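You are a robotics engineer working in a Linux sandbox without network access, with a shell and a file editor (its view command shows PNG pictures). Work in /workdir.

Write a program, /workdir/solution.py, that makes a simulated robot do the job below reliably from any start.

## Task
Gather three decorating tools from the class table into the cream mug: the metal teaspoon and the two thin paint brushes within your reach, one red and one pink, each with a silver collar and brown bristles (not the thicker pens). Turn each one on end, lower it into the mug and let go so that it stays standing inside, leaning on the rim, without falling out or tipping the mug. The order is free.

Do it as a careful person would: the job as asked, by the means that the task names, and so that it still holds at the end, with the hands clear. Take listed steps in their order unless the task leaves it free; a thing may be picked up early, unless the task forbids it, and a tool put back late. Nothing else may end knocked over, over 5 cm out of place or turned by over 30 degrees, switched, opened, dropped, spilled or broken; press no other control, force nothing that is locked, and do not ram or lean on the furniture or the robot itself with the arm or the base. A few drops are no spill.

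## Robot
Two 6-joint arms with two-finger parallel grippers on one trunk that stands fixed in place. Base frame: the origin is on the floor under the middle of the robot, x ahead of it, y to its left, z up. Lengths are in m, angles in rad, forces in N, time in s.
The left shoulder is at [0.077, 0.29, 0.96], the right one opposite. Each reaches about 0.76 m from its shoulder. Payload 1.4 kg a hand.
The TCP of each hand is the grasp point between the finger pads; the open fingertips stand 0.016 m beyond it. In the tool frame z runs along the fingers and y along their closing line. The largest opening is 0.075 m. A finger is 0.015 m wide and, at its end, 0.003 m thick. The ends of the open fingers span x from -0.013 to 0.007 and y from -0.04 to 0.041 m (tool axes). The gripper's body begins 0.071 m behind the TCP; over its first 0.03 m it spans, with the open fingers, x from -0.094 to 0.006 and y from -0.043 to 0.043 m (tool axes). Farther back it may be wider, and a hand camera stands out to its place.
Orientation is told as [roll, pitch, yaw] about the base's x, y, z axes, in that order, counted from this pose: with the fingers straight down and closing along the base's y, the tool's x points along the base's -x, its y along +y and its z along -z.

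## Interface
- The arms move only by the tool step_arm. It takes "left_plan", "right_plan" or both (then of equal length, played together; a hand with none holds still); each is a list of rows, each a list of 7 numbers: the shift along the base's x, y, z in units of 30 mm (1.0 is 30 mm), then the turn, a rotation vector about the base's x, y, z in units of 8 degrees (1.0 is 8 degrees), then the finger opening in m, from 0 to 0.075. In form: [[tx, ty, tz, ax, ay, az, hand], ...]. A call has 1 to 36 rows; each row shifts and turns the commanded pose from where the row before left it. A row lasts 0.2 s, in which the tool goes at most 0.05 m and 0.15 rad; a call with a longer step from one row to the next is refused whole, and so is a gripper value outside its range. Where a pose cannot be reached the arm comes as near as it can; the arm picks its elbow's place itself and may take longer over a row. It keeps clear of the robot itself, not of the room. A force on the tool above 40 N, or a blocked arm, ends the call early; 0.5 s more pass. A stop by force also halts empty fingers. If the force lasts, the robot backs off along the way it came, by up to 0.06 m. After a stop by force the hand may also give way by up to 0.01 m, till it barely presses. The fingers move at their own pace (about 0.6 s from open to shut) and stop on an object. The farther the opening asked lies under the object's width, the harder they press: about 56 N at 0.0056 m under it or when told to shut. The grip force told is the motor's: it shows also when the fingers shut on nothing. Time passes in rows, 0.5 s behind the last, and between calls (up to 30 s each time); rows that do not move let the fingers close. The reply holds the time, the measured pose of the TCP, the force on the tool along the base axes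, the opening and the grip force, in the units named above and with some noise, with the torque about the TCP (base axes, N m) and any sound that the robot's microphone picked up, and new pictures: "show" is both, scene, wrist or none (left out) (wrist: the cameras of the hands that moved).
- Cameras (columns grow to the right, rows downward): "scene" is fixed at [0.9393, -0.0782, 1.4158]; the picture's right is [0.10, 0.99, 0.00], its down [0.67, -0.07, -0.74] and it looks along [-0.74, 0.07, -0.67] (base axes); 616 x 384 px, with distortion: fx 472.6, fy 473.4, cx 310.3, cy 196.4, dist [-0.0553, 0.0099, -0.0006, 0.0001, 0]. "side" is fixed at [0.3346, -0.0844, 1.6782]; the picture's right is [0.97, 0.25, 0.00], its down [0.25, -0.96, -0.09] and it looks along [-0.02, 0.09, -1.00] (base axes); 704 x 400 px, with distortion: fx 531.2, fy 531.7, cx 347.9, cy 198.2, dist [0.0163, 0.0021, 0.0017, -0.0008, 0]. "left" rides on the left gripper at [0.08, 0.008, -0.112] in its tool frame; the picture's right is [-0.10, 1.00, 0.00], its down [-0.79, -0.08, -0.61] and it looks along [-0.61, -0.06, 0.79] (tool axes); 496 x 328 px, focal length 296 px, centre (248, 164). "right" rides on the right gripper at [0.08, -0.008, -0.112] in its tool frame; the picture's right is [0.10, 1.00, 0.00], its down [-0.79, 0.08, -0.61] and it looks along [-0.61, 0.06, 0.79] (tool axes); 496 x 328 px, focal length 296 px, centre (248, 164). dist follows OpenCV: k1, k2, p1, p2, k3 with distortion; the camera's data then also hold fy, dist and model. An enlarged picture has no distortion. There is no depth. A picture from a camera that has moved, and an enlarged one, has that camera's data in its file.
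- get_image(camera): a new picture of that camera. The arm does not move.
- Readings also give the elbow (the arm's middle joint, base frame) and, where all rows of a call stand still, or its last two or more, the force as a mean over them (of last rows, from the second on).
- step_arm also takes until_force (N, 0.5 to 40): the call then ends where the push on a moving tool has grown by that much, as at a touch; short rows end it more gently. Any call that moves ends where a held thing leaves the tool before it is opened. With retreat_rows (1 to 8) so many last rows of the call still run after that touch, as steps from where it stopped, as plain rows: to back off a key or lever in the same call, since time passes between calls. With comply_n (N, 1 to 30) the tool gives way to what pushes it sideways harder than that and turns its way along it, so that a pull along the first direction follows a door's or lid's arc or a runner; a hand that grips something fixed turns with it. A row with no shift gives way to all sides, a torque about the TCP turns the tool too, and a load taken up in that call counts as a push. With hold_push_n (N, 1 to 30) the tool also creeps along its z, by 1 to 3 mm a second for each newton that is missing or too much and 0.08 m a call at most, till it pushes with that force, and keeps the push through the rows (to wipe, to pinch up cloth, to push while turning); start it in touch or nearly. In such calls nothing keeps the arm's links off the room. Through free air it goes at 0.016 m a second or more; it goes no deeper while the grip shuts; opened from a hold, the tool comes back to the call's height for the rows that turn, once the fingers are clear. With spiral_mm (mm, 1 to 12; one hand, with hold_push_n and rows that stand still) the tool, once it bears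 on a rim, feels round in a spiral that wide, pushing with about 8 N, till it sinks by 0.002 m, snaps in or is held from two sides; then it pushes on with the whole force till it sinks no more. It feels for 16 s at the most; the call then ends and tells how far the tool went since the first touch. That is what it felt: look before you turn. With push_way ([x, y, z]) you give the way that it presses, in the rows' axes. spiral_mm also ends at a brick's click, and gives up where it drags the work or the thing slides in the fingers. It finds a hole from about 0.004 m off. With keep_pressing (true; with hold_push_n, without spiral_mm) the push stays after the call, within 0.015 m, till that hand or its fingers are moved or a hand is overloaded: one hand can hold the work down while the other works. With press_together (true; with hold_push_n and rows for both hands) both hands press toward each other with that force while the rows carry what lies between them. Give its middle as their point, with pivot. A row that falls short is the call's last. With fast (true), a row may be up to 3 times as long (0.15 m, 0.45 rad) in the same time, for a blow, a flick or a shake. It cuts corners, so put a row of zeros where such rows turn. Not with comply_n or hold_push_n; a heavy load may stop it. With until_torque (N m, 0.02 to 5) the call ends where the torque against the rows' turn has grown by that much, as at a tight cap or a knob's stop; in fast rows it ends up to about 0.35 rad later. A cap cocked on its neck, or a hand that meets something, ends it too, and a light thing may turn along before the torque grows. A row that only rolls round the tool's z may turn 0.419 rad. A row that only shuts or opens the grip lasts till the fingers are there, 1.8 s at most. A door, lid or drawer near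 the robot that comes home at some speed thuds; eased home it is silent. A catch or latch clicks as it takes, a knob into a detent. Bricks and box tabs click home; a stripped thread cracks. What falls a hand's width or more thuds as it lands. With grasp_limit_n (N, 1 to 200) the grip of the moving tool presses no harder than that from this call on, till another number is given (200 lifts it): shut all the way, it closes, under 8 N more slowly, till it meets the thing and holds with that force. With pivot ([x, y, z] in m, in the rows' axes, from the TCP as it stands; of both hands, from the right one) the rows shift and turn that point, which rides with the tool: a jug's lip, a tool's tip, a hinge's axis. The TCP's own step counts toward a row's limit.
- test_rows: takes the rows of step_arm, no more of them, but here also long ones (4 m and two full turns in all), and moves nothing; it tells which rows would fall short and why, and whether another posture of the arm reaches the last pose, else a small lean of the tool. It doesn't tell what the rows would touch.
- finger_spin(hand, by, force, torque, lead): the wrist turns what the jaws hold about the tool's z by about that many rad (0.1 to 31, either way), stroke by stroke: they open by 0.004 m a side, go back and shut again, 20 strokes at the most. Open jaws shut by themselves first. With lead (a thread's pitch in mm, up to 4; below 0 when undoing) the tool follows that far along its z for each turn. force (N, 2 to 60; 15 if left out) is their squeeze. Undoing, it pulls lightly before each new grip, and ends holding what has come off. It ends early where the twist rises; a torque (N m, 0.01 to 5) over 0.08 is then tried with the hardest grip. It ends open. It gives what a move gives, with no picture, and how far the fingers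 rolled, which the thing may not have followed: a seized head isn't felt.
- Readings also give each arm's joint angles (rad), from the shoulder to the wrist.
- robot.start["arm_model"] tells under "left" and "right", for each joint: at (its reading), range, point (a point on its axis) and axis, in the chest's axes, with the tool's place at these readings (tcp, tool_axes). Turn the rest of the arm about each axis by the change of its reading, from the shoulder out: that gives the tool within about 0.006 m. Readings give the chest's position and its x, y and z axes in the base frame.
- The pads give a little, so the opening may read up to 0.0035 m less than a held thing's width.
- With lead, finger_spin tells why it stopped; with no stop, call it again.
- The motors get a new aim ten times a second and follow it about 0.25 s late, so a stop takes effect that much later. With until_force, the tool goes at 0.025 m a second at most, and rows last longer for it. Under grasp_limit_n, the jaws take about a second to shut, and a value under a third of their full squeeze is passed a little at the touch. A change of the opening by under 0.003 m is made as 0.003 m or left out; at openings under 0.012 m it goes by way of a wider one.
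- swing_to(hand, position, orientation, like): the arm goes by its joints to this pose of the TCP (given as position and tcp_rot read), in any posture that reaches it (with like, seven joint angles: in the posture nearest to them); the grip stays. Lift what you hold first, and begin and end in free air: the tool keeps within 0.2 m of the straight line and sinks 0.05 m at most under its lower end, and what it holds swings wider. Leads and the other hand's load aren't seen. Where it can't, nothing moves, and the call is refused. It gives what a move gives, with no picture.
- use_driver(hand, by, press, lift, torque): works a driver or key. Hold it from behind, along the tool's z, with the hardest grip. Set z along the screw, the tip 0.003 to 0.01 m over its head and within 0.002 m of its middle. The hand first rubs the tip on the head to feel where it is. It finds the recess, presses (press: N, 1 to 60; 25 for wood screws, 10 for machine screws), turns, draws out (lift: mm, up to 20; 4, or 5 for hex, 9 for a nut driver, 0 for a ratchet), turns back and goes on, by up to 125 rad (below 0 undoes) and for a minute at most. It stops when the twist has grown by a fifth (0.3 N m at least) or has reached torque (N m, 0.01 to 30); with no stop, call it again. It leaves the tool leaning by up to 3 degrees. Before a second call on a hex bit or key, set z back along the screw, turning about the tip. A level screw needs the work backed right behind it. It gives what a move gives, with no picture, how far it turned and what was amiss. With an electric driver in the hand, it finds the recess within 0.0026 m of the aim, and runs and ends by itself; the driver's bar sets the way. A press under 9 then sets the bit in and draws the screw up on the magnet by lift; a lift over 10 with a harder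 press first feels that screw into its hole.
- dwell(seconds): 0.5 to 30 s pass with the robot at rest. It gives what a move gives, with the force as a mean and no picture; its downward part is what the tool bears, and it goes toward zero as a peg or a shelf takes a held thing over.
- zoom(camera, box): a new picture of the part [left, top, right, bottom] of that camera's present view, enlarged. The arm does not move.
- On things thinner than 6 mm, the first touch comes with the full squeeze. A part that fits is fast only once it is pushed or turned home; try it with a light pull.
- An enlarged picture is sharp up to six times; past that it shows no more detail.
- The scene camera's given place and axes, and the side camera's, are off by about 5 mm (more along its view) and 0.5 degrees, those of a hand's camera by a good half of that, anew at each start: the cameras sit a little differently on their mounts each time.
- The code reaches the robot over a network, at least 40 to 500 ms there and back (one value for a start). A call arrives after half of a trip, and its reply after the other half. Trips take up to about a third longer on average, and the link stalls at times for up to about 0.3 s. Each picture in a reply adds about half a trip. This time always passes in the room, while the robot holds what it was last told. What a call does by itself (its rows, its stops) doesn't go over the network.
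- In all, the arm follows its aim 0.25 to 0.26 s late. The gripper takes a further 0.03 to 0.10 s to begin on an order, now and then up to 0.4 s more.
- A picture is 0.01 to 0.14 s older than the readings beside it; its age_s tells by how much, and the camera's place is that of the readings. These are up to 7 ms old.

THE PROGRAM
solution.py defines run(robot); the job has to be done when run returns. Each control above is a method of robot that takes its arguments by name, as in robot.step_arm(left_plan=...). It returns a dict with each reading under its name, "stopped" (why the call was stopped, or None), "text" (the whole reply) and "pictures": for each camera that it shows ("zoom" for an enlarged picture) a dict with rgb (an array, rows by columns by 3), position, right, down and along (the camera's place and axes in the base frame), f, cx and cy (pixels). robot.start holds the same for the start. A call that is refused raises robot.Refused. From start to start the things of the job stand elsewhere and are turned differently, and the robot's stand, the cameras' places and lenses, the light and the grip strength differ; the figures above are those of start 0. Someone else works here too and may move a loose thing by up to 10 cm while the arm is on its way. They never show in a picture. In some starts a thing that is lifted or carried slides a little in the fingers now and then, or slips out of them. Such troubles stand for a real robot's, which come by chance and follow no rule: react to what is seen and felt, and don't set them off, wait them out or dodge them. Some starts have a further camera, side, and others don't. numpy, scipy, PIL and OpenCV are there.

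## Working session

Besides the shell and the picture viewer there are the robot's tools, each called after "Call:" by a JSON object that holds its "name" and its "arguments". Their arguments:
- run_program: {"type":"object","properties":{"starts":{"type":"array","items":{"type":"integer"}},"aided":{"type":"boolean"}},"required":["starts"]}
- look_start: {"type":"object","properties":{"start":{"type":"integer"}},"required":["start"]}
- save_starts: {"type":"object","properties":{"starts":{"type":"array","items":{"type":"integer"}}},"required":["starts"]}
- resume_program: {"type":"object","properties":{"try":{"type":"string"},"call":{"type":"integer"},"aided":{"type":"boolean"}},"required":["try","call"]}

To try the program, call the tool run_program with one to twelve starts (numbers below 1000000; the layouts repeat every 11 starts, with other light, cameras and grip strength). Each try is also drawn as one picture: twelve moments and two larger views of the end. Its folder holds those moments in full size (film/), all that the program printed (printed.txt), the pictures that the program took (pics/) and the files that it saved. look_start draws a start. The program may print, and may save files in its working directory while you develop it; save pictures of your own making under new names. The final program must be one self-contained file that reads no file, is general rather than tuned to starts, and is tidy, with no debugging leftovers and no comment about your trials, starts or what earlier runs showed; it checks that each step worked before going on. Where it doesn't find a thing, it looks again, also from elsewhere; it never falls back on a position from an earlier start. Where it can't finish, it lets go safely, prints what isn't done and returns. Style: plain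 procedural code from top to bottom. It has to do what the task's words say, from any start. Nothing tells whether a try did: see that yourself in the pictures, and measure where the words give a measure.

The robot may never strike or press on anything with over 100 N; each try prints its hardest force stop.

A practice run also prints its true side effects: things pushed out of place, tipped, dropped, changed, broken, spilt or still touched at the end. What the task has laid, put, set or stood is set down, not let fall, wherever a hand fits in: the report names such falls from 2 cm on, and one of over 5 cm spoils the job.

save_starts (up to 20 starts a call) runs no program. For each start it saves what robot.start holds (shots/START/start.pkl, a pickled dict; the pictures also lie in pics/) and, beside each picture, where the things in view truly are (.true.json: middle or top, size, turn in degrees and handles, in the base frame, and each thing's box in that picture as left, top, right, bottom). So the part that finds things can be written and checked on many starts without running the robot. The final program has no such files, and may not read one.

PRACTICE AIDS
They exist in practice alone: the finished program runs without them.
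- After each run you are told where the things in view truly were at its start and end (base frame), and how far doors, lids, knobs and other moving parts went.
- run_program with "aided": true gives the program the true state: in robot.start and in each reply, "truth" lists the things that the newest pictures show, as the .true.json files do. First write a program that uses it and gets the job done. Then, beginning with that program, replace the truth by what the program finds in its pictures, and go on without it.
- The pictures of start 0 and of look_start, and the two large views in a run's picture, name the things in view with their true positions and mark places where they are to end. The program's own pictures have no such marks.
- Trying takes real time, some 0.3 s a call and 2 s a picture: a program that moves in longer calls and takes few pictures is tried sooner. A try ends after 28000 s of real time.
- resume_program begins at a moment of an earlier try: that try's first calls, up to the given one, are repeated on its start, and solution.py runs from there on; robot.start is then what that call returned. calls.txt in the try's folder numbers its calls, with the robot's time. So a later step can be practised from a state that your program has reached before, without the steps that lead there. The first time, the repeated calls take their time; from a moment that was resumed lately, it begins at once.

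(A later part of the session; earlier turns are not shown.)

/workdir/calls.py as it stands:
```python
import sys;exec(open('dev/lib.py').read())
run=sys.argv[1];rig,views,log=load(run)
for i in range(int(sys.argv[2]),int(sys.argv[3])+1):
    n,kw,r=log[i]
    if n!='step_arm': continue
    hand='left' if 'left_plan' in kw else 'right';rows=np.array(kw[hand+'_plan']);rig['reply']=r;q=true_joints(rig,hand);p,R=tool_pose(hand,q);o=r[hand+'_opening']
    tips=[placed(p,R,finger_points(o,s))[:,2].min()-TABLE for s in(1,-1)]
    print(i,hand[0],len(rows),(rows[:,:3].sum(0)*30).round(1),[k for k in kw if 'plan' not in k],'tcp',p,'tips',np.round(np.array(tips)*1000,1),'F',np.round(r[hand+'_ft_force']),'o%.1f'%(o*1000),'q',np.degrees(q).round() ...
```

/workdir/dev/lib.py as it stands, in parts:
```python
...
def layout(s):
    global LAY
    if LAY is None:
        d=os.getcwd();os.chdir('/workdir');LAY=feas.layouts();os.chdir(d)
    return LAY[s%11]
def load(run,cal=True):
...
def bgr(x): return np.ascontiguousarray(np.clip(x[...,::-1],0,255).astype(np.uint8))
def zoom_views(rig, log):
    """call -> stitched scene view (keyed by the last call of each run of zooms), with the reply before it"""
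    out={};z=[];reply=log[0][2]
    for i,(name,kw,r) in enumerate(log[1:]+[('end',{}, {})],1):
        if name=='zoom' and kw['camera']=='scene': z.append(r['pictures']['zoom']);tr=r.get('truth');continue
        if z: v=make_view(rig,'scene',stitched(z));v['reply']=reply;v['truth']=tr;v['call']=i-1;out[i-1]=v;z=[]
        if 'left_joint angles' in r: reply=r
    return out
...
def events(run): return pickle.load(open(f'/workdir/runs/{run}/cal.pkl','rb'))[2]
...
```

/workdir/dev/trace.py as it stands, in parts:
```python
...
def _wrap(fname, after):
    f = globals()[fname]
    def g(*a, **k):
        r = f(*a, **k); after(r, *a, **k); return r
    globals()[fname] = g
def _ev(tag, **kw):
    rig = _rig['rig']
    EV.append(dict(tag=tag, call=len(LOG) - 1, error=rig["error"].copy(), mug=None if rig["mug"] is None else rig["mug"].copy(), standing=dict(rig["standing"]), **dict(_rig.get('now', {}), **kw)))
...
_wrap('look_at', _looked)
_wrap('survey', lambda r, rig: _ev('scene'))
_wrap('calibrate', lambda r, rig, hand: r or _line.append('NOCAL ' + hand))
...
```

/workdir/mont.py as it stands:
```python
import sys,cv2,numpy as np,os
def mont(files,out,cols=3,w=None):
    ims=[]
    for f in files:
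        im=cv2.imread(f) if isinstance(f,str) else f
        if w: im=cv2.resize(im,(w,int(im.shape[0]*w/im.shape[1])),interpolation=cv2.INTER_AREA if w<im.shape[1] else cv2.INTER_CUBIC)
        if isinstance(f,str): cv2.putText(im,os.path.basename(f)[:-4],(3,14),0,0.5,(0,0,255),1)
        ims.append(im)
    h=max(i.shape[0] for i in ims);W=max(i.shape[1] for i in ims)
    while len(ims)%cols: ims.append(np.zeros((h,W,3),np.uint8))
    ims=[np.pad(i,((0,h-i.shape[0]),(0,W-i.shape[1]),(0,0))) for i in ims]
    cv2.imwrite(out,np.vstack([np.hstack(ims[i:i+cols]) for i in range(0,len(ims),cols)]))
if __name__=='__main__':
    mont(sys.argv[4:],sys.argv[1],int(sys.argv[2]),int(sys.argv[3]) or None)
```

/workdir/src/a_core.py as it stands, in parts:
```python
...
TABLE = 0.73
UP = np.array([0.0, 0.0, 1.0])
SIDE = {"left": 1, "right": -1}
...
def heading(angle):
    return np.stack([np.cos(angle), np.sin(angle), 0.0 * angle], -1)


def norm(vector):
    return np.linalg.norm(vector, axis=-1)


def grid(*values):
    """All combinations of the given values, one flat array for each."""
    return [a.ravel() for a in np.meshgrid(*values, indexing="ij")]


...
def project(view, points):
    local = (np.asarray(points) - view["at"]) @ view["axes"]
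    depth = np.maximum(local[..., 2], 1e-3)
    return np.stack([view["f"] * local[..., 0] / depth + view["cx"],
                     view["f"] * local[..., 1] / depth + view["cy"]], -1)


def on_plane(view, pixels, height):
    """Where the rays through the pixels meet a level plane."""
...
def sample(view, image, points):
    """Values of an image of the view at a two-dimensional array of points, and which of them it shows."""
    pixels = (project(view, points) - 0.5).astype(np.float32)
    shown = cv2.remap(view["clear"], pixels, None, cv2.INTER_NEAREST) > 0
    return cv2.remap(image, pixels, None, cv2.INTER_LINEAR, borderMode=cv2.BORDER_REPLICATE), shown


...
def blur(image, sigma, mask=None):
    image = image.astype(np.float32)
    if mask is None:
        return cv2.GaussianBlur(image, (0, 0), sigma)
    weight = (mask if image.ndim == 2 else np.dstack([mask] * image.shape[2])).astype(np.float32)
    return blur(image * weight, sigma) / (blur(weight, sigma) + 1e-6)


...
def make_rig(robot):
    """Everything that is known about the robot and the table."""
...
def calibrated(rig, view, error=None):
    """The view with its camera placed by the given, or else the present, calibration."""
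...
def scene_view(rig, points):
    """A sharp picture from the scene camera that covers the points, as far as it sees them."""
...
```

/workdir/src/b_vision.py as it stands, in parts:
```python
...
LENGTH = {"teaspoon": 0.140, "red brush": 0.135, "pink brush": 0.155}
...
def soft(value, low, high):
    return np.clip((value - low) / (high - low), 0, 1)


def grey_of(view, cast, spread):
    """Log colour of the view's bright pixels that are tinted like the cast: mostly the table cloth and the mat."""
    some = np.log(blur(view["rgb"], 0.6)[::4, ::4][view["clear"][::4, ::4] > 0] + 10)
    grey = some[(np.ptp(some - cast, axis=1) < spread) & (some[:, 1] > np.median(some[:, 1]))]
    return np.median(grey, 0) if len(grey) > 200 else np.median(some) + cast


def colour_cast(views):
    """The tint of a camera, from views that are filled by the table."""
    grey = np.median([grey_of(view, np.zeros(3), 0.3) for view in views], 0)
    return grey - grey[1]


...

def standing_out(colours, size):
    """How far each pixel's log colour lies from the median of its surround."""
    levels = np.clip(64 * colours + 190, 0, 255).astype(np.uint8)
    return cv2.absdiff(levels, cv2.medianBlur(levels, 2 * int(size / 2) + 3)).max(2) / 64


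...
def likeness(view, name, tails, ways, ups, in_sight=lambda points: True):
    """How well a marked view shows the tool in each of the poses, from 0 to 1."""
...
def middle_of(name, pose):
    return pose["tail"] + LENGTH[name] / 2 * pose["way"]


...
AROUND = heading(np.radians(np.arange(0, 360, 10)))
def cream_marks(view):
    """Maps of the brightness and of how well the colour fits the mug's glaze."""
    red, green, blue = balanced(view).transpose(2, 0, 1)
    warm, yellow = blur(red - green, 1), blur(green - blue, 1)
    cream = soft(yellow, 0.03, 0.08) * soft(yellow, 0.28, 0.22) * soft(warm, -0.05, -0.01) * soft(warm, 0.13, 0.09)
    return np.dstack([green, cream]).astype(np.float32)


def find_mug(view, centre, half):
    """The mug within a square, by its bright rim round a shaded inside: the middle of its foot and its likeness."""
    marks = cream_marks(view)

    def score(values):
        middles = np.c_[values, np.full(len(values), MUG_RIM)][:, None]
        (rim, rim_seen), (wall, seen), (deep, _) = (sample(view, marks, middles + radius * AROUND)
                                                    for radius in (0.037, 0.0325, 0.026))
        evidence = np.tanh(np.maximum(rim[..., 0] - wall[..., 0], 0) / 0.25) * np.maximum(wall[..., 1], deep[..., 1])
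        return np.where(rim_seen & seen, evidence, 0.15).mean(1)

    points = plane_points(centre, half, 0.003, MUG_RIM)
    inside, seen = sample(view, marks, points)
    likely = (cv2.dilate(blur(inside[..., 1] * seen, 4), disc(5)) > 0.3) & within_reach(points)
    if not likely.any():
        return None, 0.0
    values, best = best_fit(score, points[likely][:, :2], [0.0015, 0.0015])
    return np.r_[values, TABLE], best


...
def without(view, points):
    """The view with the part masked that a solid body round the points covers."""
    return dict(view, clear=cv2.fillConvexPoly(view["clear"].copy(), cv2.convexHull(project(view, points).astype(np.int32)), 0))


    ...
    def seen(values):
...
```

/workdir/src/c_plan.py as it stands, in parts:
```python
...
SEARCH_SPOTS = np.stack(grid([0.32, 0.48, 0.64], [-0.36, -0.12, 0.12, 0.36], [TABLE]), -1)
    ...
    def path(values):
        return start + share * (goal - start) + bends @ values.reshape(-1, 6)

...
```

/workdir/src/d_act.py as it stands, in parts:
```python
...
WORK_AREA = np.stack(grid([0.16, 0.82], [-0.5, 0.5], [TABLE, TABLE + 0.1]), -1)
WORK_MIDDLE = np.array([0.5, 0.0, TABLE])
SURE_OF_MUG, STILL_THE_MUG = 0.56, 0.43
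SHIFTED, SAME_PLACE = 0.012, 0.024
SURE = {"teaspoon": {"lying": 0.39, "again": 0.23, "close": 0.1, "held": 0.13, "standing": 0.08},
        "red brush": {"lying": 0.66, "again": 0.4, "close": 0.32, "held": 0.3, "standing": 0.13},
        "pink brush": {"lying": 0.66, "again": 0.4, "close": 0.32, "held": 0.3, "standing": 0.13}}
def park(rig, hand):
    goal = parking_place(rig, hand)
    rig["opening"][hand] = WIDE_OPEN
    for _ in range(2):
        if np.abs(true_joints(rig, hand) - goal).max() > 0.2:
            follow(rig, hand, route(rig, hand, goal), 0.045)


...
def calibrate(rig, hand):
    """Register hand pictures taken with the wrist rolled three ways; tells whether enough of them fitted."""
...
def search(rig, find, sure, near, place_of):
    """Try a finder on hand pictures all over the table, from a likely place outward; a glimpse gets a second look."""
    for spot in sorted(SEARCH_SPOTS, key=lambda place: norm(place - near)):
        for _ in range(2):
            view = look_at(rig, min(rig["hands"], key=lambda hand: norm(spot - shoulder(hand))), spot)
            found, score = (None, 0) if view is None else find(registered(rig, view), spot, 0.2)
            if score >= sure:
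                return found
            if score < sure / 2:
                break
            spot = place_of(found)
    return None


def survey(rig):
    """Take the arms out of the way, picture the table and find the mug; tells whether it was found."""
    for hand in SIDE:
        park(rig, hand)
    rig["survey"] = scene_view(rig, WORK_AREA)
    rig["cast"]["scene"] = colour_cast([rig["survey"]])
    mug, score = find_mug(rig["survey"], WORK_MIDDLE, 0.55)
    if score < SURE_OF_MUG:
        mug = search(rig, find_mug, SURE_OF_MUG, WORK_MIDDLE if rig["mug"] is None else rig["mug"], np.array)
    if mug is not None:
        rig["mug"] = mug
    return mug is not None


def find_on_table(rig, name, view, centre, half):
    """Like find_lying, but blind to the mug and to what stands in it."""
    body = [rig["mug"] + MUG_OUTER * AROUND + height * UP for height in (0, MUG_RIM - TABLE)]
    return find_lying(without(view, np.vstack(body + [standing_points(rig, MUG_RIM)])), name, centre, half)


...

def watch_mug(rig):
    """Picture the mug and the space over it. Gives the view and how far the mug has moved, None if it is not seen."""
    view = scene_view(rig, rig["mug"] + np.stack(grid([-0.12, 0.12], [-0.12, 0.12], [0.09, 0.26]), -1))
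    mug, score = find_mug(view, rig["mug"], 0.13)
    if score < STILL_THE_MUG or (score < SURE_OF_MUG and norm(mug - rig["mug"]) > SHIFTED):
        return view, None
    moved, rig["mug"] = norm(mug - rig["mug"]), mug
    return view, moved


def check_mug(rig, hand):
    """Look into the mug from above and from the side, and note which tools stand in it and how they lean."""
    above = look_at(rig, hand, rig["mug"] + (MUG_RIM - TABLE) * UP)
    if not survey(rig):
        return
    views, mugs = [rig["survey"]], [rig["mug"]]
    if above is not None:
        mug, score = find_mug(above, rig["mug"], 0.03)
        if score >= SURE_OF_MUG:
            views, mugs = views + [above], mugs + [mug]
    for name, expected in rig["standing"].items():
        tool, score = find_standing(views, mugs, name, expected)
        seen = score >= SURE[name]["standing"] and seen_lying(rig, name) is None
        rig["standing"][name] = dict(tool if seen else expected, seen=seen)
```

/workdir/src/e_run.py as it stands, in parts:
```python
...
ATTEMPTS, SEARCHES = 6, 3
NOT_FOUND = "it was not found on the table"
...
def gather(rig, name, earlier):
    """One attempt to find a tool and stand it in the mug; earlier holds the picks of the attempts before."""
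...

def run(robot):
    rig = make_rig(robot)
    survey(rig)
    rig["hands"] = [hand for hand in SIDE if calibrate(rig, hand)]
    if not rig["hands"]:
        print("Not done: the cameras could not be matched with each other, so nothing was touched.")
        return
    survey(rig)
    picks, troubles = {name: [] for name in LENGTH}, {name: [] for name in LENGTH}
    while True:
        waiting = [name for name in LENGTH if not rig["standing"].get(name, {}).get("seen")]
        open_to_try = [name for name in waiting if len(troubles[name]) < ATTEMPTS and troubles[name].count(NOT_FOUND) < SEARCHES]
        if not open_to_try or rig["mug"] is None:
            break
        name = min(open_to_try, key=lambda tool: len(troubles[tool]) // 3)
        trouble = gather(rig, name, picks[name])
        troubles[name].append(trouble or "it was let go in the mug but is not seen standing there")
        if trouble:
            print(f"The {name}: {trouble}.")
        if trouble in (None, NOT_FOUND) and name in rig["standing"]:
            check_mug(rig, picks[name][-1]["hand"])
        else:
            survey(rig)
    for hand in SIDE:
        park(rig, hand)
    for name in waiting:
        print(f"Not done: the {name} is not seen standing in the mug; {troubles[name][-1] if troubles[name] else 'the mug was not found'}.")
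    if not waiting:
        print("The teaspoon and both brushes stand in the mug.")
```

View /workdir/v/m2.png

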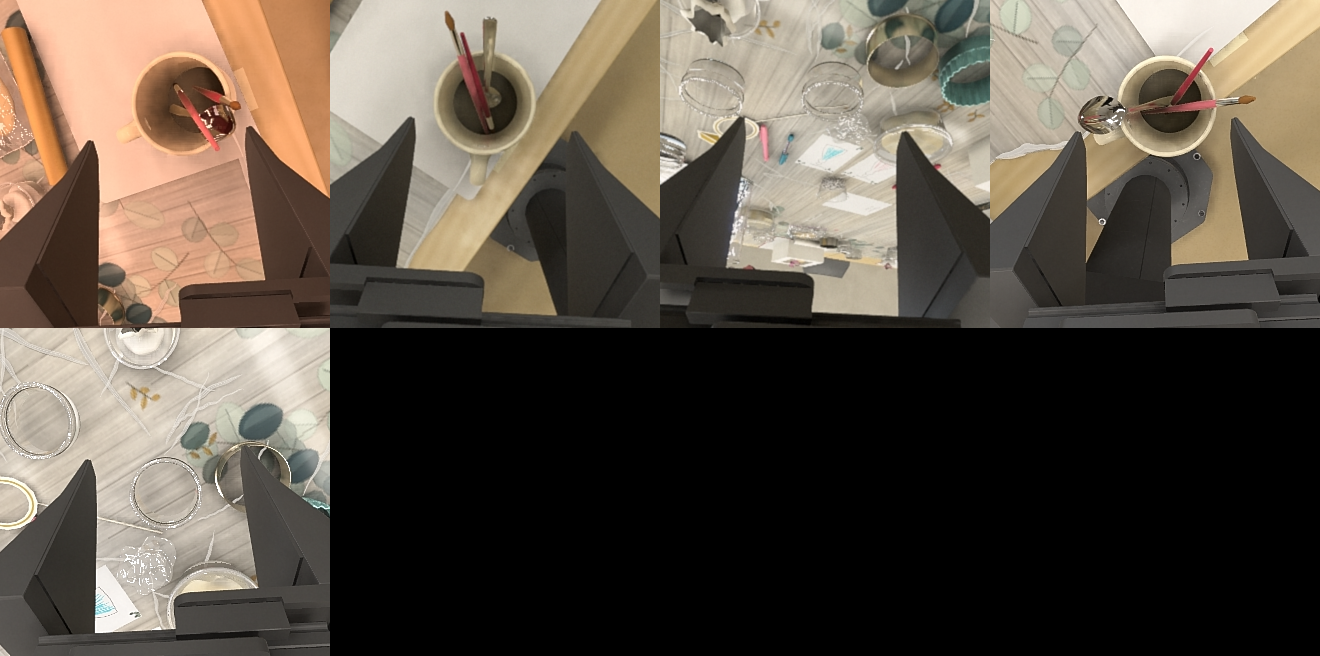

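View /workdir/v/m.png

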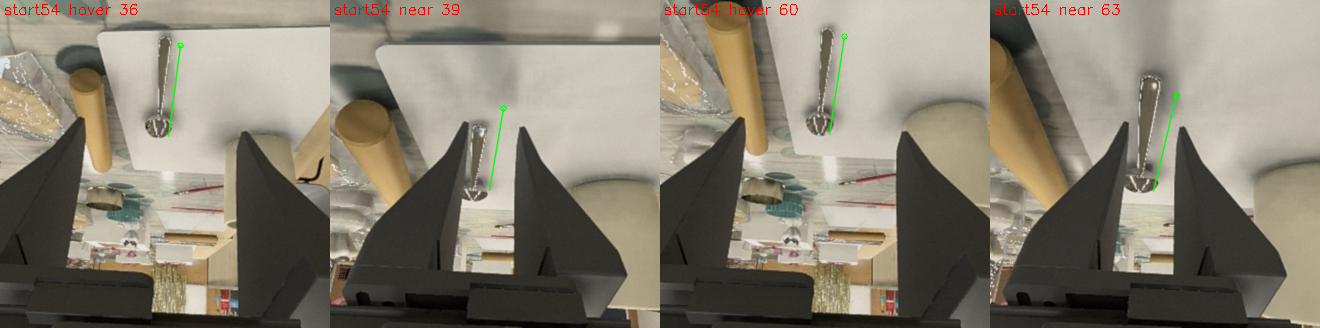

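```bash
cd /workdir; python3 calls.py 021_start54 63 71; python3 - <<'E'
exec(open('dev/lib.py').read())
out=[]
for run in('021_start54','021_start56'):
    rig,views,log=load(run);Z=zoom_views(rig,log);true=np.r_[layout(int(run[9:]))['mug'][0][:2],TABLE]
    for e in [e for e in events(run) if e['tag']=='scene'][:7]:
        rig['error']=e['error'];v=calibrated(rig,Z[e['call']]);m,s=find_mug(v,true,0.03)
        f,fs=find_mug(without(v,true+np.vstack([0.05*AROUND,0.05*AROUND+0.1*UP])),WORK_MIDDLE,0.55)
        print(run,e['call'],len(e['standing']),'true %.2f false %.2f'%(s,fs),f,v['at'])
        if len(e['standing'])==3 and len(out)%2==0 and len(out)<(2 if run[-1]=='4' else 4):
            for c in(m,f):
                p=project(v,c+0.097*UP);im=bgr(v['rgb']);cv2.polylines(im,[project(v,c+0.097*UP+0.046*AROUND).astype(np.int32)],True,(0,255,0),1)
                out.append(cv2.warpAffine(im,np.array([[1.5,0,165-1.5*p[0]],[0,1.5,130-1.5*p[1]]]),(330,300)))
mont(out,'v/m.png',4)
E
```

```text
63 r 1 [0. 0. 0.] ['show'] tcp [ 0.485 -0.27   0.767] tips [20.1 19.5] F [ 3.  0. -2.] o23.8 q [-3. 46. 91. 42. 58. 85.] 
64 r 2 [ 4.1  0.5 -6.4] [] tcp [ 0.489 -0.268  0.767] tips [20.1 20. ] F [-2. -1.  2.] o23.8 q [-3. 46. 91. 41. 58. 85.] 
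65 r 5 [0. 0. 0.] ['hold_push_n', 'push_way'] tcp [ 0.493 -0.268  0.76 ] tips [12.8 13. ] F [-2.  0.  4.] o23.8 q [-3. 47. 91. 39. 58. 85.] 
66 r 3 [0. 0. 4.] [] tcp [ 0.492 -0.268  0.76 ] tips [12.9 13. ] F [ 1. -2.  2.] o23.8 q [-3. 47. 91. 39. 58. 85.] 
67 r 2 [0. 0. 0.] [] tcp [ 0.491 -0.268  0.76 ] tips [12.9 12.9] F [ 1. -1.  2.] o12.7 q [-3. 47. 91. 39. 58. 85.] 
68 r 5 [0. 0. 0.] ['hold_push_n', 'push_way'] tcp [ 0.491 -0.268  0.759] tips [12.1 12.1] F [-3. -1.  6.] o12.9 q [-3. 47. 91. 39. 58. 85.] 
69 r 3 [0. 0. 4.] [] tcp [ 0.492 -0.268  0.76 ] tips [12.9 12.9] F [ 0. -1.  4.] o12.7 q [-3. 47. 91. 39. 58. 85.] 
70 r 2 [0. 0. 0.] [] tcp [ 0.492 -0.268  0.759] tips [12.5 12.6] F [ 2. -1.  4.] o7.0 q [-3. 47. 91. 39. 58. 85.] 
71 r 5 [-2.9 -1.4 87.6] [] tcp [ 0.482 -0.268  0.829] tips [82.4 82.1] F [-0. -0. -3.] o7.0 q [-3. 39. 87. 53. 58. 85.] 
021_start54 11 0 true 0.82 false 0.66 [ 0.65  -0.019  0.73 ] [ 0.803 -0.529  1.4  ]
021_start54 34 0 true 0.86 false 0.68 [ 0.641 -0.02   0.73 ] [ 0.797 -0.518  1.4  ]
021_start54 58 0 true 0.88 false 0.71 [ 0.643 -0.019  0.73 ] [ 0.8   -0.515  1.398]
021_start54 102 1 true 0.86 false 0.69 [ 0.643 -0.02   0.73 ] [ 0.802 -0.516  1.399]
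021_start54 146 2 true 0.83 false 0.69 [ 0.644 -0.019  0.73 ] [ 0.803 -0.516  1.4  ]
021_start54 190 3 true 0.69 false 0.68 [ 0.644 -0.018  0.73 ] [ 0.803 -0.515  1.401]
021_start54 234 3 true 0.67 false 0.69 [ 0.645 -0.019  0.73 ] [ 0.803 -0.516  1.398]
021_start56 8 0 true 0.79 false 0.63 [0.562 0.237 0.73 ] [0.997 0.069 1.301]
021_start56 28 0 true 0.78 false 0.66 [0.553 0.23  0.73 ] [0.996 0.062 1.311]
021_start56 65 1 true 0.77 false 0.66 [0.553 0.23  0.73 ] [0.996 0.062 1.311]
021_start56 102 2 true 0.72 false 0.65 [0.553 0.23  0.73 ] [0.995 0.061 1.311]
021_start56 139 3 true 0.61 false 0.65 [0.553 0.229 0.73 ] [0.995 0.06  1.31 ]
021_start56 176 3 true 0.61 false 0.64 [0.554 0.229 0.73 ] [0.994 0.058 1.308]
021_start56 213 3 true 0.61 false 0.66 [0.554 0.228 0.73 ] [0.994 0.057 1.308]
```

View /workdir/v/m.png

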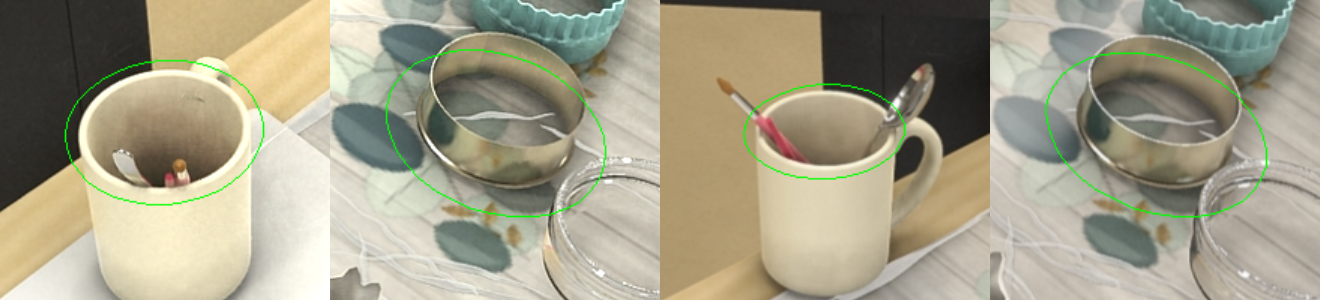

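```bash
cd /workdir && cat > t50.py <<'E'
# cache whole views for mug / colour benches
exec(open('dev/lib.py').read())
def slim(v):
    w={k:x for k,x in v.items() if k in('at','axes','f','cx','cy','camera','tool','clear')};w['rgb']=np.clip(v['rgb'],0,255).round().astype(np.uint8);return w
def job(run):
    f='dev/cache/%s.pkl'%run
    if os.path.exists(f): return
    rig,views,log=load(run);Z=zoom_views(rig,log);V={v['call']:v for v in views if not v['zoom']};E=events(run);out=[];done=set()
    S=[e for e in E if e['tag']=='scene'];keep=[S[0]['call'],S[min(1,len(S)-1)]['call'],S[-1]['call']]
    for e in E:
        v=Z.get(e['call']) or V.get(e['call']);tag=e['tag']
        if v is None or e['call'] in done or tag in('stand','entry') or (tag=='scene' and e['call'] not in keep): continue
        if tag=='search' and sum(x['tag']=='search' for x in out)>=12: continue
        done.add(e['call']);rig['error']=E[-1]['error'] if tag=='cal' else e['error']
        out.append(dict({k:e.get(k) for k in('tag','call','name','tail','way','mug','standing')},run=run,view=slim(calibrated(rig,v)),truth=log[e['call']][2].get('truth')))
    pickle.dump(out,open(f,'wb'))
from multiprocessing import Pool
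cv2.setNumThreads(1);os.makedirs('dev/cache',exist_ok=True)
runs=sorted(os.path.basename(p) for a in sys.argv[1:] for p in glob.glob('runs/%s*'%a))
Pool(2).map(job,runs,1)
E
df -h /workdir | tail -1; time python3 t50.py 012 013 014 015 019 020 021; du -sh dev/cache runs
```

```text
/dev/vda        252G  9.5G   72G  12% /
1.8G	dev/cache
6.5G	runs
real	1m45.564s
user	3m15.159s
sys	0m9.403s
```

```bash
cd /workdir && cat > t51.py <<'E'
exec(open('dev/lib.py').read())
def new_cast(views):
    some=np.vstack([blur(v['rgb'],0.6)[::4,::4][v['clear'][::4,::4]>0] for v in views])
    some=np.log(some[some.max(1)<250]+10)
    light=some[some[:,2]>np.percentile(some[:,2],PCT)]
    return np.median(light-light[:,1:2],0)
def job(f):
    C=pickle.load(open(f,'rb'));out=[]
    for cam in('scene','left','right'):
        vs=[dict(x['view'],rgb=x['view']['rgb'].astype(np.float32)) for x in C if x['view']['camera']==cam and x['tag']==('scene' if cam=='scene' else 'cal')][:1 if cam=='scene' else 6]
        if not vs: continue
        n=new_cast(vs);g=np.median([grey_of(v,n,0.1) for v in vs],0)
        out.append((C[0]['run'],cam,colour_cast(vs),n,g-g[1],np.mean([(v['rgb'].max(2)>=250).mean() for v in vs])))
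    return out
from multiprocessing import Pool
cv2.setNumThreads(1);PCT=70
R=sum(Pool(2).map(job,sorted(glob.glob('dev/cache/*.pkl'))),[])
R.sort(key=lambda r:-np.abs(r[2]-r[4]).max())
for r in R[:14]: print(r[0],r[1],'old',r[2].round(2),'new',r[3].round(2),'refined',r[4].round(2),'clip%.2f'%r[5])
for cam in('scene','left','right'): print(cam,np.percentile([np.ptp(r[4]) for r in R if r[1]==cam],[50,75,90,100]).round(2))
print('new vs refined',np.percentile([np.abs(r[3]-r[4]).max() for r in R],[50,90,100]).round(3))
E
python3 t51.py
```

```text
021_start53 left old [0. 0. 0.] new [ 0.27  0.   -0.19] refined [ 0.27  0.   -0.19] clip0.14
013_start29 left old [ 0.01  0.   -0.11] new [-0.03  0.    0.01] refined [-0.03  0.    0.  ] clip0.04
013_start30 right old [ 0.01  0.   -0.06] new [-0.02  0.    0.01] refined [-0.02  0.   -0.01] clip0.00
013_start34 right old [-0.05  0.    0.  ] new [-0.09  0.    0.04] refined [-0.1   0.    0.05] clip0.03
013_start31 left old [ 0.02  0.   -0.05] new [-0.02  0.    0.01] refined [-0.02  0.   -0.  ] clip0.01
012_start25 right old [-0.01  0.   -0.07] new [-0.02  0.   -0.02] refined [-0.02  0.   -0.02] clip0.00
021_start57 scene old [ 0.03  0.   -0.07] new [ 0.08  0.   -0.12] refined [ 0.07  0.   -0.1 ] clip0.27
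012_start25 left old [ 0.    0.   -0.09] new [-0.02  0.   -0.03] refined [-0.01  0.   -0.05] clip0.00
019_start113 left old [ 0.01  0.   -0.04] new [-0.03  0.   -0.03] refined [-0.03  0.   -0.03] clip0.02
012_start25 scene old [-0.07  0.    0.01] new [-0.11  0.    0.02] refined [-0.11  0.    0.02] clip0.12
020_start47 left old [ 0.02  0.   -0.06] new [-0.02  0.   -0.04] refined [-0.02  0.   -0.05] clip0.00
013_start31 right old [-0.02  0.   -0.01] new [-0.05  0.    0.02] refined [-0.05  0.    0.02] clip0.08
020_start48 right old [-0.    0.   -0.04] new [-0.03  0.   -0.01] refined [-0.03  0.   -0.02] clip0.00
021_start54 left old [ 0.01  0.   -0.07] new [ 0.    0.   -0.04] refined [-0.    0.   -0.04] clip0.00
scene [0.06 0.09 0.13 0.18]
left [0.08 0.11 0.13 0.46]
right [0.06 0.1  0.14 0.15]
new vs refined [0.01  0.025 0.036]
```

```bash
cd /workdir; python3 - <<'E'
s=open('src/b_vision.py').read()
a=s.index('def grey_of(');b=s.index('def standing_out(')
s=s[:a]+'''def some_colours(view):
    return np.log(blur(view["rgb"], 0.6)[::4, ::4][view["clear"][::4, ::4] > 0] + 10)


def colour_cast(views):
    """The tint of a camera. The things with the most blue light are the grey table cloth and the white mat."""
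    some = np.vstack([some_colours(view) for view in views])
    some = some[some.max(1) < np.log(260)]
    return np.median((some - some[:, 1:2])[some[:, 2] >= np.percentile(some[:, 2], 70)], 0)


def balanced(view):
    """Log colours of the view, counted from the grey of the table cloth and the mat."""
    cast = colour_cast([view]) if view["cast"] is None else view["cast"]
    some = some_colours(view) - cast
    grey = some[(np.ptp(some, axis=1) < 0.1) & (some[:, 1] > np.median(some[:, 1]))]
    return np.log(blur(view["rgb"], 0.6) + 10) - cast - np.median((grey if len(grey) > 200 else some)[:, 1])


'''+s[b:]
open('src/b_vision.py','w').write(s)
def sub(f,a,b):
    s=open(f).read(); assert s.count(a)==1,(f,a,s.count(a)); open(f,'w').write(s.replace(a,b))
sub('src/b_vision.py','''    """The mug within a square, by its bright rim round a shaded inside: the middle of its foot and its likeness."""''','''    """The mug within a square, by its bright rim round a shaded inside and by its wall: its place and its likeness."""''')
sub('src/b_vision.py','''        return np.where(rim_seen & seen, evidence, 0.15).mean(1)
''','''        outside = middles + (0.036 * AROUND - np.array([0.025, 0.045, 0.065, 0.085])[:, None, None] * UP).reshape(-1, 3)
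        glaze, glaze_seen = sample(view, marks, outside)
        sight = view["at"] - outside
        facing = soft(np.sum(sight * np.tile(AROUND, (4, 1)), -1) / norm(sight), 0.2, 0.4) * glaze_seen
        bare = np.sum(facing * (1 - glaze[..., 1]), 1) / (facing.sum(1) + 1)
        return np.where(rim_seen & seen, evidence, 0.15).mean(1) * (1 - 0.6 * bare)
''')
E
cat > t52.py <<'E'
# mug bench
exec(open('dev/lib.py').read())
def cached(f):
    C=pickle.load(open(f,'rb'))
    for x in C: x['view']['rgb']=x['view']['rgb'].astype(np.float32)
    cast={h:colour_cast(vs) for h in SIDE for vs in [[x['view'] for x in C if x['view']['camera']==h and x['tag']=='cal']] if vs}
    for x in C:
        if x['tag']=='scene': cast['scene']=colour_cast([x['view']])
        x['view']['cast']=cast.get(x['view']['camera'])
    return C
def job(f):
    C=cached(f);out=[];true=np.r_[layout(int(C[0]['run'][9:]))['mug'][0][:2],TABLE];n=0
    for x in C:
        v,tag=x['view'],x['tag']
        if tag in('hover','near'): continue
        if tag=='watch':
            n+=1
            if n%2: continue
        m,s=find_mug(v,true,0.03);p=project(v,true+0.097*UP);inview=tag in('scene','watch') or (30<p[0]<466 and 30<p[1]<150)
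        w=without(v,true+np.vstack([0.045*AROUND,0.045*AROUND+0.1*UP]))
        fm,fs=find_mug(w,*((WORK_MIDDLE,0.55) if tag=='scene' else (true,0.13) if tag=='watch' else (on_plane(v,[248,100],TABLE),0.2)))
        if inview and m is not None and norm(m-true)>0.03: s=-s
        out.append((tag if tag!='scene' else 'scene%d'%len(x['standing']),s if inview else None,fs,x['run'][9:],x['call']))
    return out
if __name__=='__main__':
    from multiprocessing import Pool
    cv2.setNumThreads(1)
    R=sum(Pool(2).map(job,sorted(glob.glob('dev/cache/*.pkl')),1),[])
    for tag in sorted({r[0] for r in R}):
        T=sorted([r for r in R if r[0]==tag and r[1] is not None],key=lambda r:abs(r[1]));F=sorted([r for r in R if r[0]==tag],key=lambda r:-r[2])
        print(tag,len(T),'median %.2f'%np.median([abs(r[1]) for r in T] or [0]),'true',' '.join('%.2f(%s@%d)'%(r[1],r[3],r[4]) for r in T[:6]),'\n     false',' '.join('%.2f(%s@%d)'%(r[2],r[3],r[4]) for r in F[:5]))
E
time python3 t52.py
```

```text
above 149 median 0.82 true 0.68(56@132) 0.70(37@303) 0.70(38@196) 0.71(48@196) 0.71(34@132) 0.71(38@147) 
     false 0.42(38@196) 0.41(38@155) 0.38(44@128) 0.36(34@58) 0.35(24@113)
cal 46 median 0.78 true 0.59(41@17) 0.59(60@21) 0.60(38@21) 0.64(55@17) 0.67(143@22) 0.68(40@24) 
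     false 0.42(38@19) 0.38(33@12) 0.38(54@17) 0.37(38@21) 0.36(32@17)
scene0 96 median 0.84 true 0.27(58@11) 0.42(28@11) 0.52(41@11) 0.52(57@11) 0.52(31@11) 0.62(107@34) 
     false 0.54(137@11) 0.52(137@36) 0.48(43@28) 0.47(43@8) 0.46(50@28)
scene2 2 median 0.65 true 0.63(38@334) 0.66(143@361) 
     false 0.41(38@334) 0.20(143@361)
scene3 46 median 0.70 true 0.58(56@250) 0.59(55@183) 0.60(52@210) 0.60(107@177) 0.60(43@233) 0.62(31@215) 
     false 0.56(137@168) 0.51(50@151) 0.46(43@233) 0.45(44@176) 0.43(55@183)
search 7 median 0.85 true 0.67(143@102) 0.72(56@156) 0.79(37@80) 0.85(56@158) 0.85(37@63) 0.87(38@12) 
     false 0.46(39@79) 0.40(54@205) 0.38(56@149) 0.36(56@145) 0.36(52@106)
watch 277 median 0.75 true 0.46(34@91) 0.52(60@142) 0.53(38@192) 0.53(50@140) 0.53(51@154) 0.53(30@125) 
     false 0.44(31@96) 0.30(43@222) 0.30(48@60) 0.29(31@88) 0.29(20@178)
real	2m26.156s
user	4m27.345s
sys	0m16.935s
```

```bash
cd /workdir && cat > t53.py <<'E'
exec(open('t52.py').read().split("if __name__")[0])
out=[]
for a in sys.argv[1:]:
    kind,s,c=a.split(':');f=[f for f in sorted(glob.glob('dev/cache/*_start%s.pkl'%s)) if any(x['call']==int(c) for x in pickle.load(open(f,'rb')))][-1]
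    x=[x for x in cached(f) if x['call']==int(c)][0];v=x['view'];true=np.r_[layout(int(s))['mug'][0][:2],TABLE]
    if kind=='t': m,sc=find_mug(v,true,0.03)
    else: m,sc=find_mug(without(v,true+np.vstack([0.045*AROUND,0.045*AROUND+0.1*UP])),WORK_MIDDLE,0.55)
    k=100/(v['f']*0.06/norm(m-v['at']));p=project(v,m+0.06*UP);M=np.array([[k,0,107-k*p[0]],[0,k,130-k*p[1]]])
    im=bgr(v['rgb']);cv2.polylines(im,[project(v,m+0.097*UP+0.046*AROUND).astype(np.int32)],True,(0,255,0),1)
    im=cv2.warpAffine(im,M,(215,260));cv2.putText(im,a+' %.2f'%sc,(3,14),0,0.5,(0,0,255),1)
    cm=cv2.warpAffine(bgr(np.dstack([255*cream_marks(v)[...,1]]*3)),M,(215,260));out.append(np.vstack([im,cm]))
    q=project(v,m+0.05*UP+0.036*heading(np.array(np.arctan2(*(v['at']-m)[1::-1])))).astype(int);b=balanced(v)[q[1]-4:q[1]+5,q[0]-4:q[0]+5].mean((0,1))
    print(a,round(float(sc),2),m,'cast',v['cast'],'wall rgb',v['rgb'][q[1]-4:q[1]+5,q[0]-4:q[0]+5].mean((0,1)).round(),'warm %.2f yellow %.2f'%(b[0]-b[1],b[1]-b[2]))
mont(out,'v/m.png',6)
E
python3 t53.py t:58:11 t:28:11 t:57:11 t:107:34 f:137:11 f:43:28
```

```text
t:58:11 0.27 [ 0.502 -0.002  0.73 ] cast [ 0.008  0.    -0.036] wall rgb [255. 255. 255.] warm -0.01 yellow -0.04
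t:28:11 0.42 [ 0.458 -0.168  0.73 ] cast [ 0.03   0.    -0.041] wall rgb [255. 255. 233.] warm -0.03 yellow 0.05
t:57:11 0.52 [0.461 0.031 0.73 ] cast [ 0.083  0.    -0.122] wall rgb [233. 220. 190.] warm -0.02 yellow 0.03
t:107:34 0.62 [ 0.407 -0.064  0.73 ] cast [-0.012  0.    -0.021] wall rgb [242. 235. 199.] warm 0.04 yellow 0.14
f:137:11 0.54 [0.552 0.318 0.73 ] cast [ 0.001  0.    -0.031] wall rgb [nan nan nan] warm nan yellow nan
f:43:28 0.48 [0.681 0.112 0.73 ] cast [ 0.018  0.    -0.051] wall rgb [nan nan nan] warm nan yellow nan/workdir/t53.py:12: RuntimeWarning: Mean of empty slice.
  q=project(v,m+0.05*UP+0.036*heading(np.array(np.arctan2(*(v['at']-m)[1::-1])))).astype(int);b=balanced(v)[q[1]-4:q[1]+5,q[0]-4:q[0]+5].mean((0,1))
numpy/_core/_methods.py:136: RuntimeWarning: invalid value encountered in divide
  ret = um.true_divide(
/workdir/t53.py:13: RuntimeWarning: Mean of empty slice.
  print(a,round(float(sc),2),m,'cast',v['cast'],'wall rgb',v['rgb'][q[1]-4:q[1]+5,q[0]-4:q[0]+5].mean((0,1)).round(),'warm %.2f yellow %.2f'%(b[0]-b[1],b[1]-b[2]))
```

View /workdir/v/m.png

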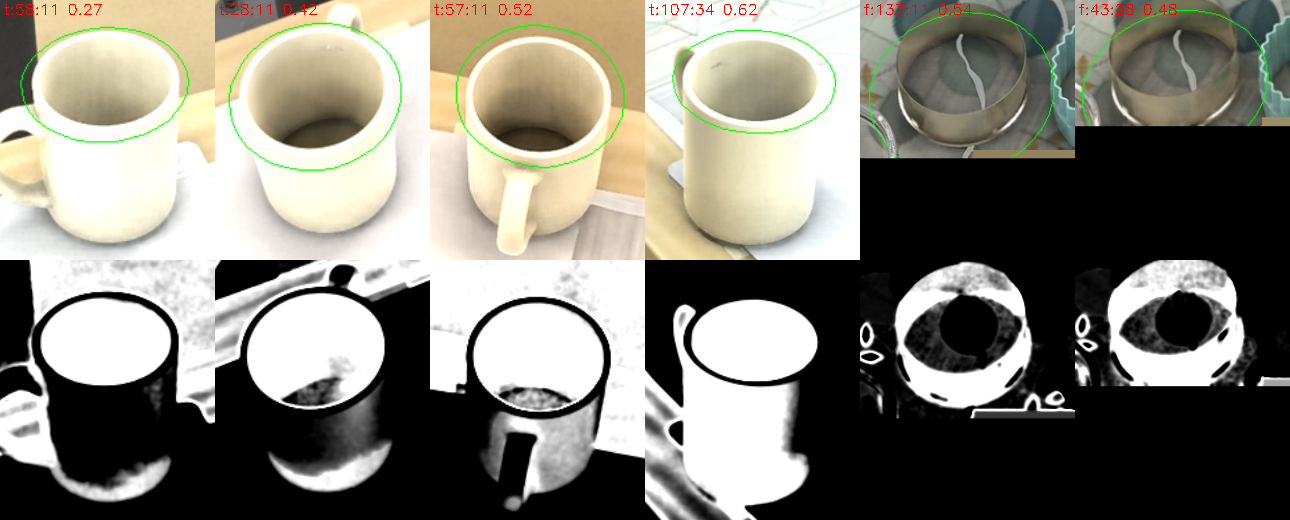

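```bash
cd /workdir && python3 - <<'E'
def sub(f,a,b):
    s=open(f).read(); assert s.count(a)==1,(f,a,s.count(a)); open(f,'w').write(s.replace(a,b))
sub('src/b_vision.py','''    """Maps of the brightness and of how well the colour fits the mug's glaze."""''','''    """Maps of the brightness, of how well the colour fits the mug's glaze, and of that or else a glare."""''')
sub('src/b_vision.py','np.dstack([green, cream]).astype','np.dstack([green, cream, np.maximum(cream, soft(blur(view["rgb"].max(2), 1), 215, 240))]).astype')
sub('src/b_vision.py','''0.2, 0.4) * glaze_seen
        bare = np.sum(facing * (1 - glaze[..., 1]), 1) / (facing.sum(1) + 1)
''','''0.2, 0.4)
        bare = np.sum(facing * np.where(glaze_seen, 1 - glaze[..., 2], 0.6), 1) / (facing.sum(1) + 1)
''')
E
time python3 t52.py
```

```text
above 149 median 0.82 true 0.68(56@132) 0.70(37@303) 0.70(38@196) 0.71(48@196) 0.71(34@132) 0.71(38@147) 
     false 0.42(38@196) 0.41(38@155) 0.38(44@128) 0.36(34@58) 0.35(24@113)
cal 46 median 0.78 true 0.49(60@21) 0.59(41@17) 0.60(49@17) 0.60(38@21) 0.64(55@17) 0.65(38@10) 
     false 0.42(38@19) 0.38(54@17) 0.37(38@21) 0.36(32@17) 0.36(52@15)
scene0 96 median 0.84 true 0.48(58@11) 0.62(28@11) 0.64(31@11) 0.67(107@34) 0.68(107@34) 0.71(50@8) 
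     false 0.52(31@11) 0.50(54@11) 0.43(58@11) 0.41(107@34) 0.40(44@8)
scene2 2 median 0.65 true 0.63(38@334) 0.67(143@361) 
     false 0.34(143@361) 0.33(38@334)
scene3 46 median 0.72 true 0.58(56@250) 0.59(55@183) 0.60(52@210) 0.60(43@233) 0.62(140@181) 0.63(30@183) 
     false 0.40(44@176) 0.40(107@183) 0.38(107@177) 0.37(137@168) 0.37(60@153)
search 7 median 0.85 true 0.67(143@102) 0.72(56@156) 0.79(37@80) 0.85(56@158) 0.85(37@63) 0.87(38@12) 
     false 0.46(39@79) 0.40(54@205) 0.38(56@149) 0.36(56@145) 0.36(52@106)
watch 277 median 0.75 true 0.46(34@91) 0.52(60@142) 0.53(38@192) 0.53(50@140) 0.53(51@154) 0.53(30@125) 
     false 0.39(31@96) 0.32(31@140) 0.32(31@88) 0.31(31@132) 0.30(31@201)
real	2m43.186s
user	5m0.345s
sys	0m15.619s
```

```bash
cd /workdir && python3 - <<'E'
s=open('src/d_act.py').read()
a=s.index('def survey(');b=s.index('def find_on_table(')
s=s[:a]+'''def search_mug(rig):
    """Look for the mug with the hands' cameras, first where it is thought to be; tells whether it was found."""
    mug = search(rig, find_mug, SURE_OF_MUG, WORK_MIDDLE if rig["mug"] is None else rig["mug"], np.array)
    if mug is not None:
        rig["mug"] = mug
    return mug is not None


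def track_mug(rig, view):
    """Find the mug near its last place; gives how far it has moved, or None if the view does not show it."""
    mug, score = find_mug(view, rig["mug"], 0.13)
    if score < LIKE_THE_MUG or (score < SURE_OF_MUG and norm(mug - rig["mug"]) > SHIFTED):
        return None
    moved, rig["mug"] = norm(mug - rig["mug"]), mug
    return moved


def picture_table(rig):
    for hand in SIDE:
        park(rig, hand)
    rig["survey"] = scene_view(rig, WORK_AREA)
    rig["cast"]["scene"] = colour_cast([rig["survey"]])


def survey(rig):
    """Picture the table with the arms out of the way and find the mug again; tells whether it was found."""
    picture_table(rig)
    return track_mug(rig, rig["survey"]) is not None or search_mug(rig)


def get_ready(rig):
    """Calibrate the cameras and make sure of the mug from above; says what went wrong, or gives None."""
    picture_table(rig)
    mug, score = find_mug(rig["survey"], WORK_MIDDLE, 0.55)
    if score >= LIKE_THE_MUG:
        rig["mug"] = mug
    rig["hands"] = [hand for hand in SIDE if calibrate(rig, hand)]
    if not rig["hands"]:
        return "the cameras could not be matched with each other"
    return None if search_mug(rig) and survey(rig) else "the mug was not found"


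'''+s[b:]
a=s.index('def watch_mug(');b=s.index('def check_mug(')
s=s[:a]+'''def watch_mug(rig):
    """Picture the mug and the space over it. Gives the view and how far the mug has moved, None if it is not seen."""
    view = scene_view(rig, rig["mug"] + np.stack(grid([-0.12, 0.12], [-0.12, 0.12], [0.09, 0.26]), -1))
    return view, track_mug(rig, view)


'''+s[b:]
s=s.replace('STILL_THE_MUG','LIKE_THE_MUG').replace('for spot in sorted(SEARCH_SPOTS, key=lambda place: norm(place - near)):','for spot in [near] + sorted(SEARCH_SPOTS, key=lambda place: norm(place - near)):')
open('src/d_act.py','w').write(s)
s=open('src/e_run.py').read()
a=s.index('def run(robot):')
s=s[:a]+'''def gather_all(rig):
    """Take the tools in turn, each for a few attempts at a time; says what is left undone."""
    picks, troubles = {name: [] for name in LENGTH}, {name: [] for name in LENGTH}
    while True:
        waiting = [name for name in LENGTH if not rig["standing"].get(name, {}).get("seen")]
        worth_trying = [name for name in waiting if len(troubles[name]) < ATTEMPTS and troubles[name].count(NOT_FOUND) < SEARCHES]
        if not worth_trying:
            return [f"the {name} is not seen standing in the mug: {troubles[name][-1]}" for name in waiting]
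        name = min(worth_trying, key=lambda tool: len(troubles[tool]) // 3)
        trouble = gather(rig, name, picks[name])
        troubles[name].append(trouble or "it was let go there")
        if trouble:
            print(f"The {name}: {trouble}.")
        if trouble in (None, NOT_FOUND) and name in rig["standing"]:
            check_mug(rig, picks[name][-1]["hand"])
        else:
            survey(rig)


def run(robot):
    rig = make_rig(robot)
    trouble = get_ready(rig)
    undone = [f"nothing was gathered, because {trouble}"] if trouble else gather_all(rig)
    for hand in SIDE:
        park(rig, hand)
    for part in undone:
        print(f"Not done: {part}.")
    if not undone:
        print("The teaspoon and both brushes stand in the mug.")
'''
open('src/e_run.py','w').write(s)
s=open('dev/trace.py').read()
s=s.replace("_wrap('survey', lambda r, rig: _ev('scene'))","_wrap('picture_table', lambda r, rig: _ev('scene'))")
open('dev/trace.py','w').write(s)
E
python3 - <<'E'
exec(open('/workdir/dev/lib.py').read())
R=[]
for f in sorted(glob.glob('/workdir/runs/01[2-9]*/cal.pkl')+glob.glob('/workdir/runs/02*/cal.pkl')):
    for e in pickle.load(open(f,'rb'))[2]:
        if e['tag']=='near' and isinstance(e['found'][0],dict) and e['found'][1]>=SURE[e['name']]['close']:
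            d=middle_of(e['name'],e['found'][0])-(e['tail']+LENGTH[e['name']]/2*e['way']);R.append((e['name'],d@e['way'],d@np.cross(UP,e['way']),e['found'][1],f.split('/')[3][4:],e['call']))
for n in LENGTH:
    r=sorted([x for x in R if x[0]==n],key=lambda x:-abs(x[1]));print(n,len(r),'median %.1f'%(1000*np.median([abs(x[1]) for x in r])),' '.join('%.0f/%.0f s%.2f(%s)'%(1000*x[1],1000*x[2],x[3],x[4][5:]) for x in r[:7]))
E
```

```text
teaspoon 37 median 11.5 27/-4 s0.24(54) -22/-1 s0.29(41) -22/-0 s0.44(126) 22/2 s0.39(55) -21/1 s0.51(38) -19/-3 s0.45(60) 19/-1 s0.44(143)
red brush 31 median 3.8 13/1 s0.66(55) 13/-1 s0.72(50) -10/-2 s0.83(47) 9/1 s0.77(38) -9/1 s0.87(42) 8/1 s0.69(44) -7/-0 s0.87(53)
pink brush 30 median 3.1 9/1 s0.34(53) 8/1 s0.73(47) 8/3 s0.73(60) -8/0 s0.71(51) 7/1 s0.45(50) -7/1 s0.80(107) 6/1 s0.55(56)
```

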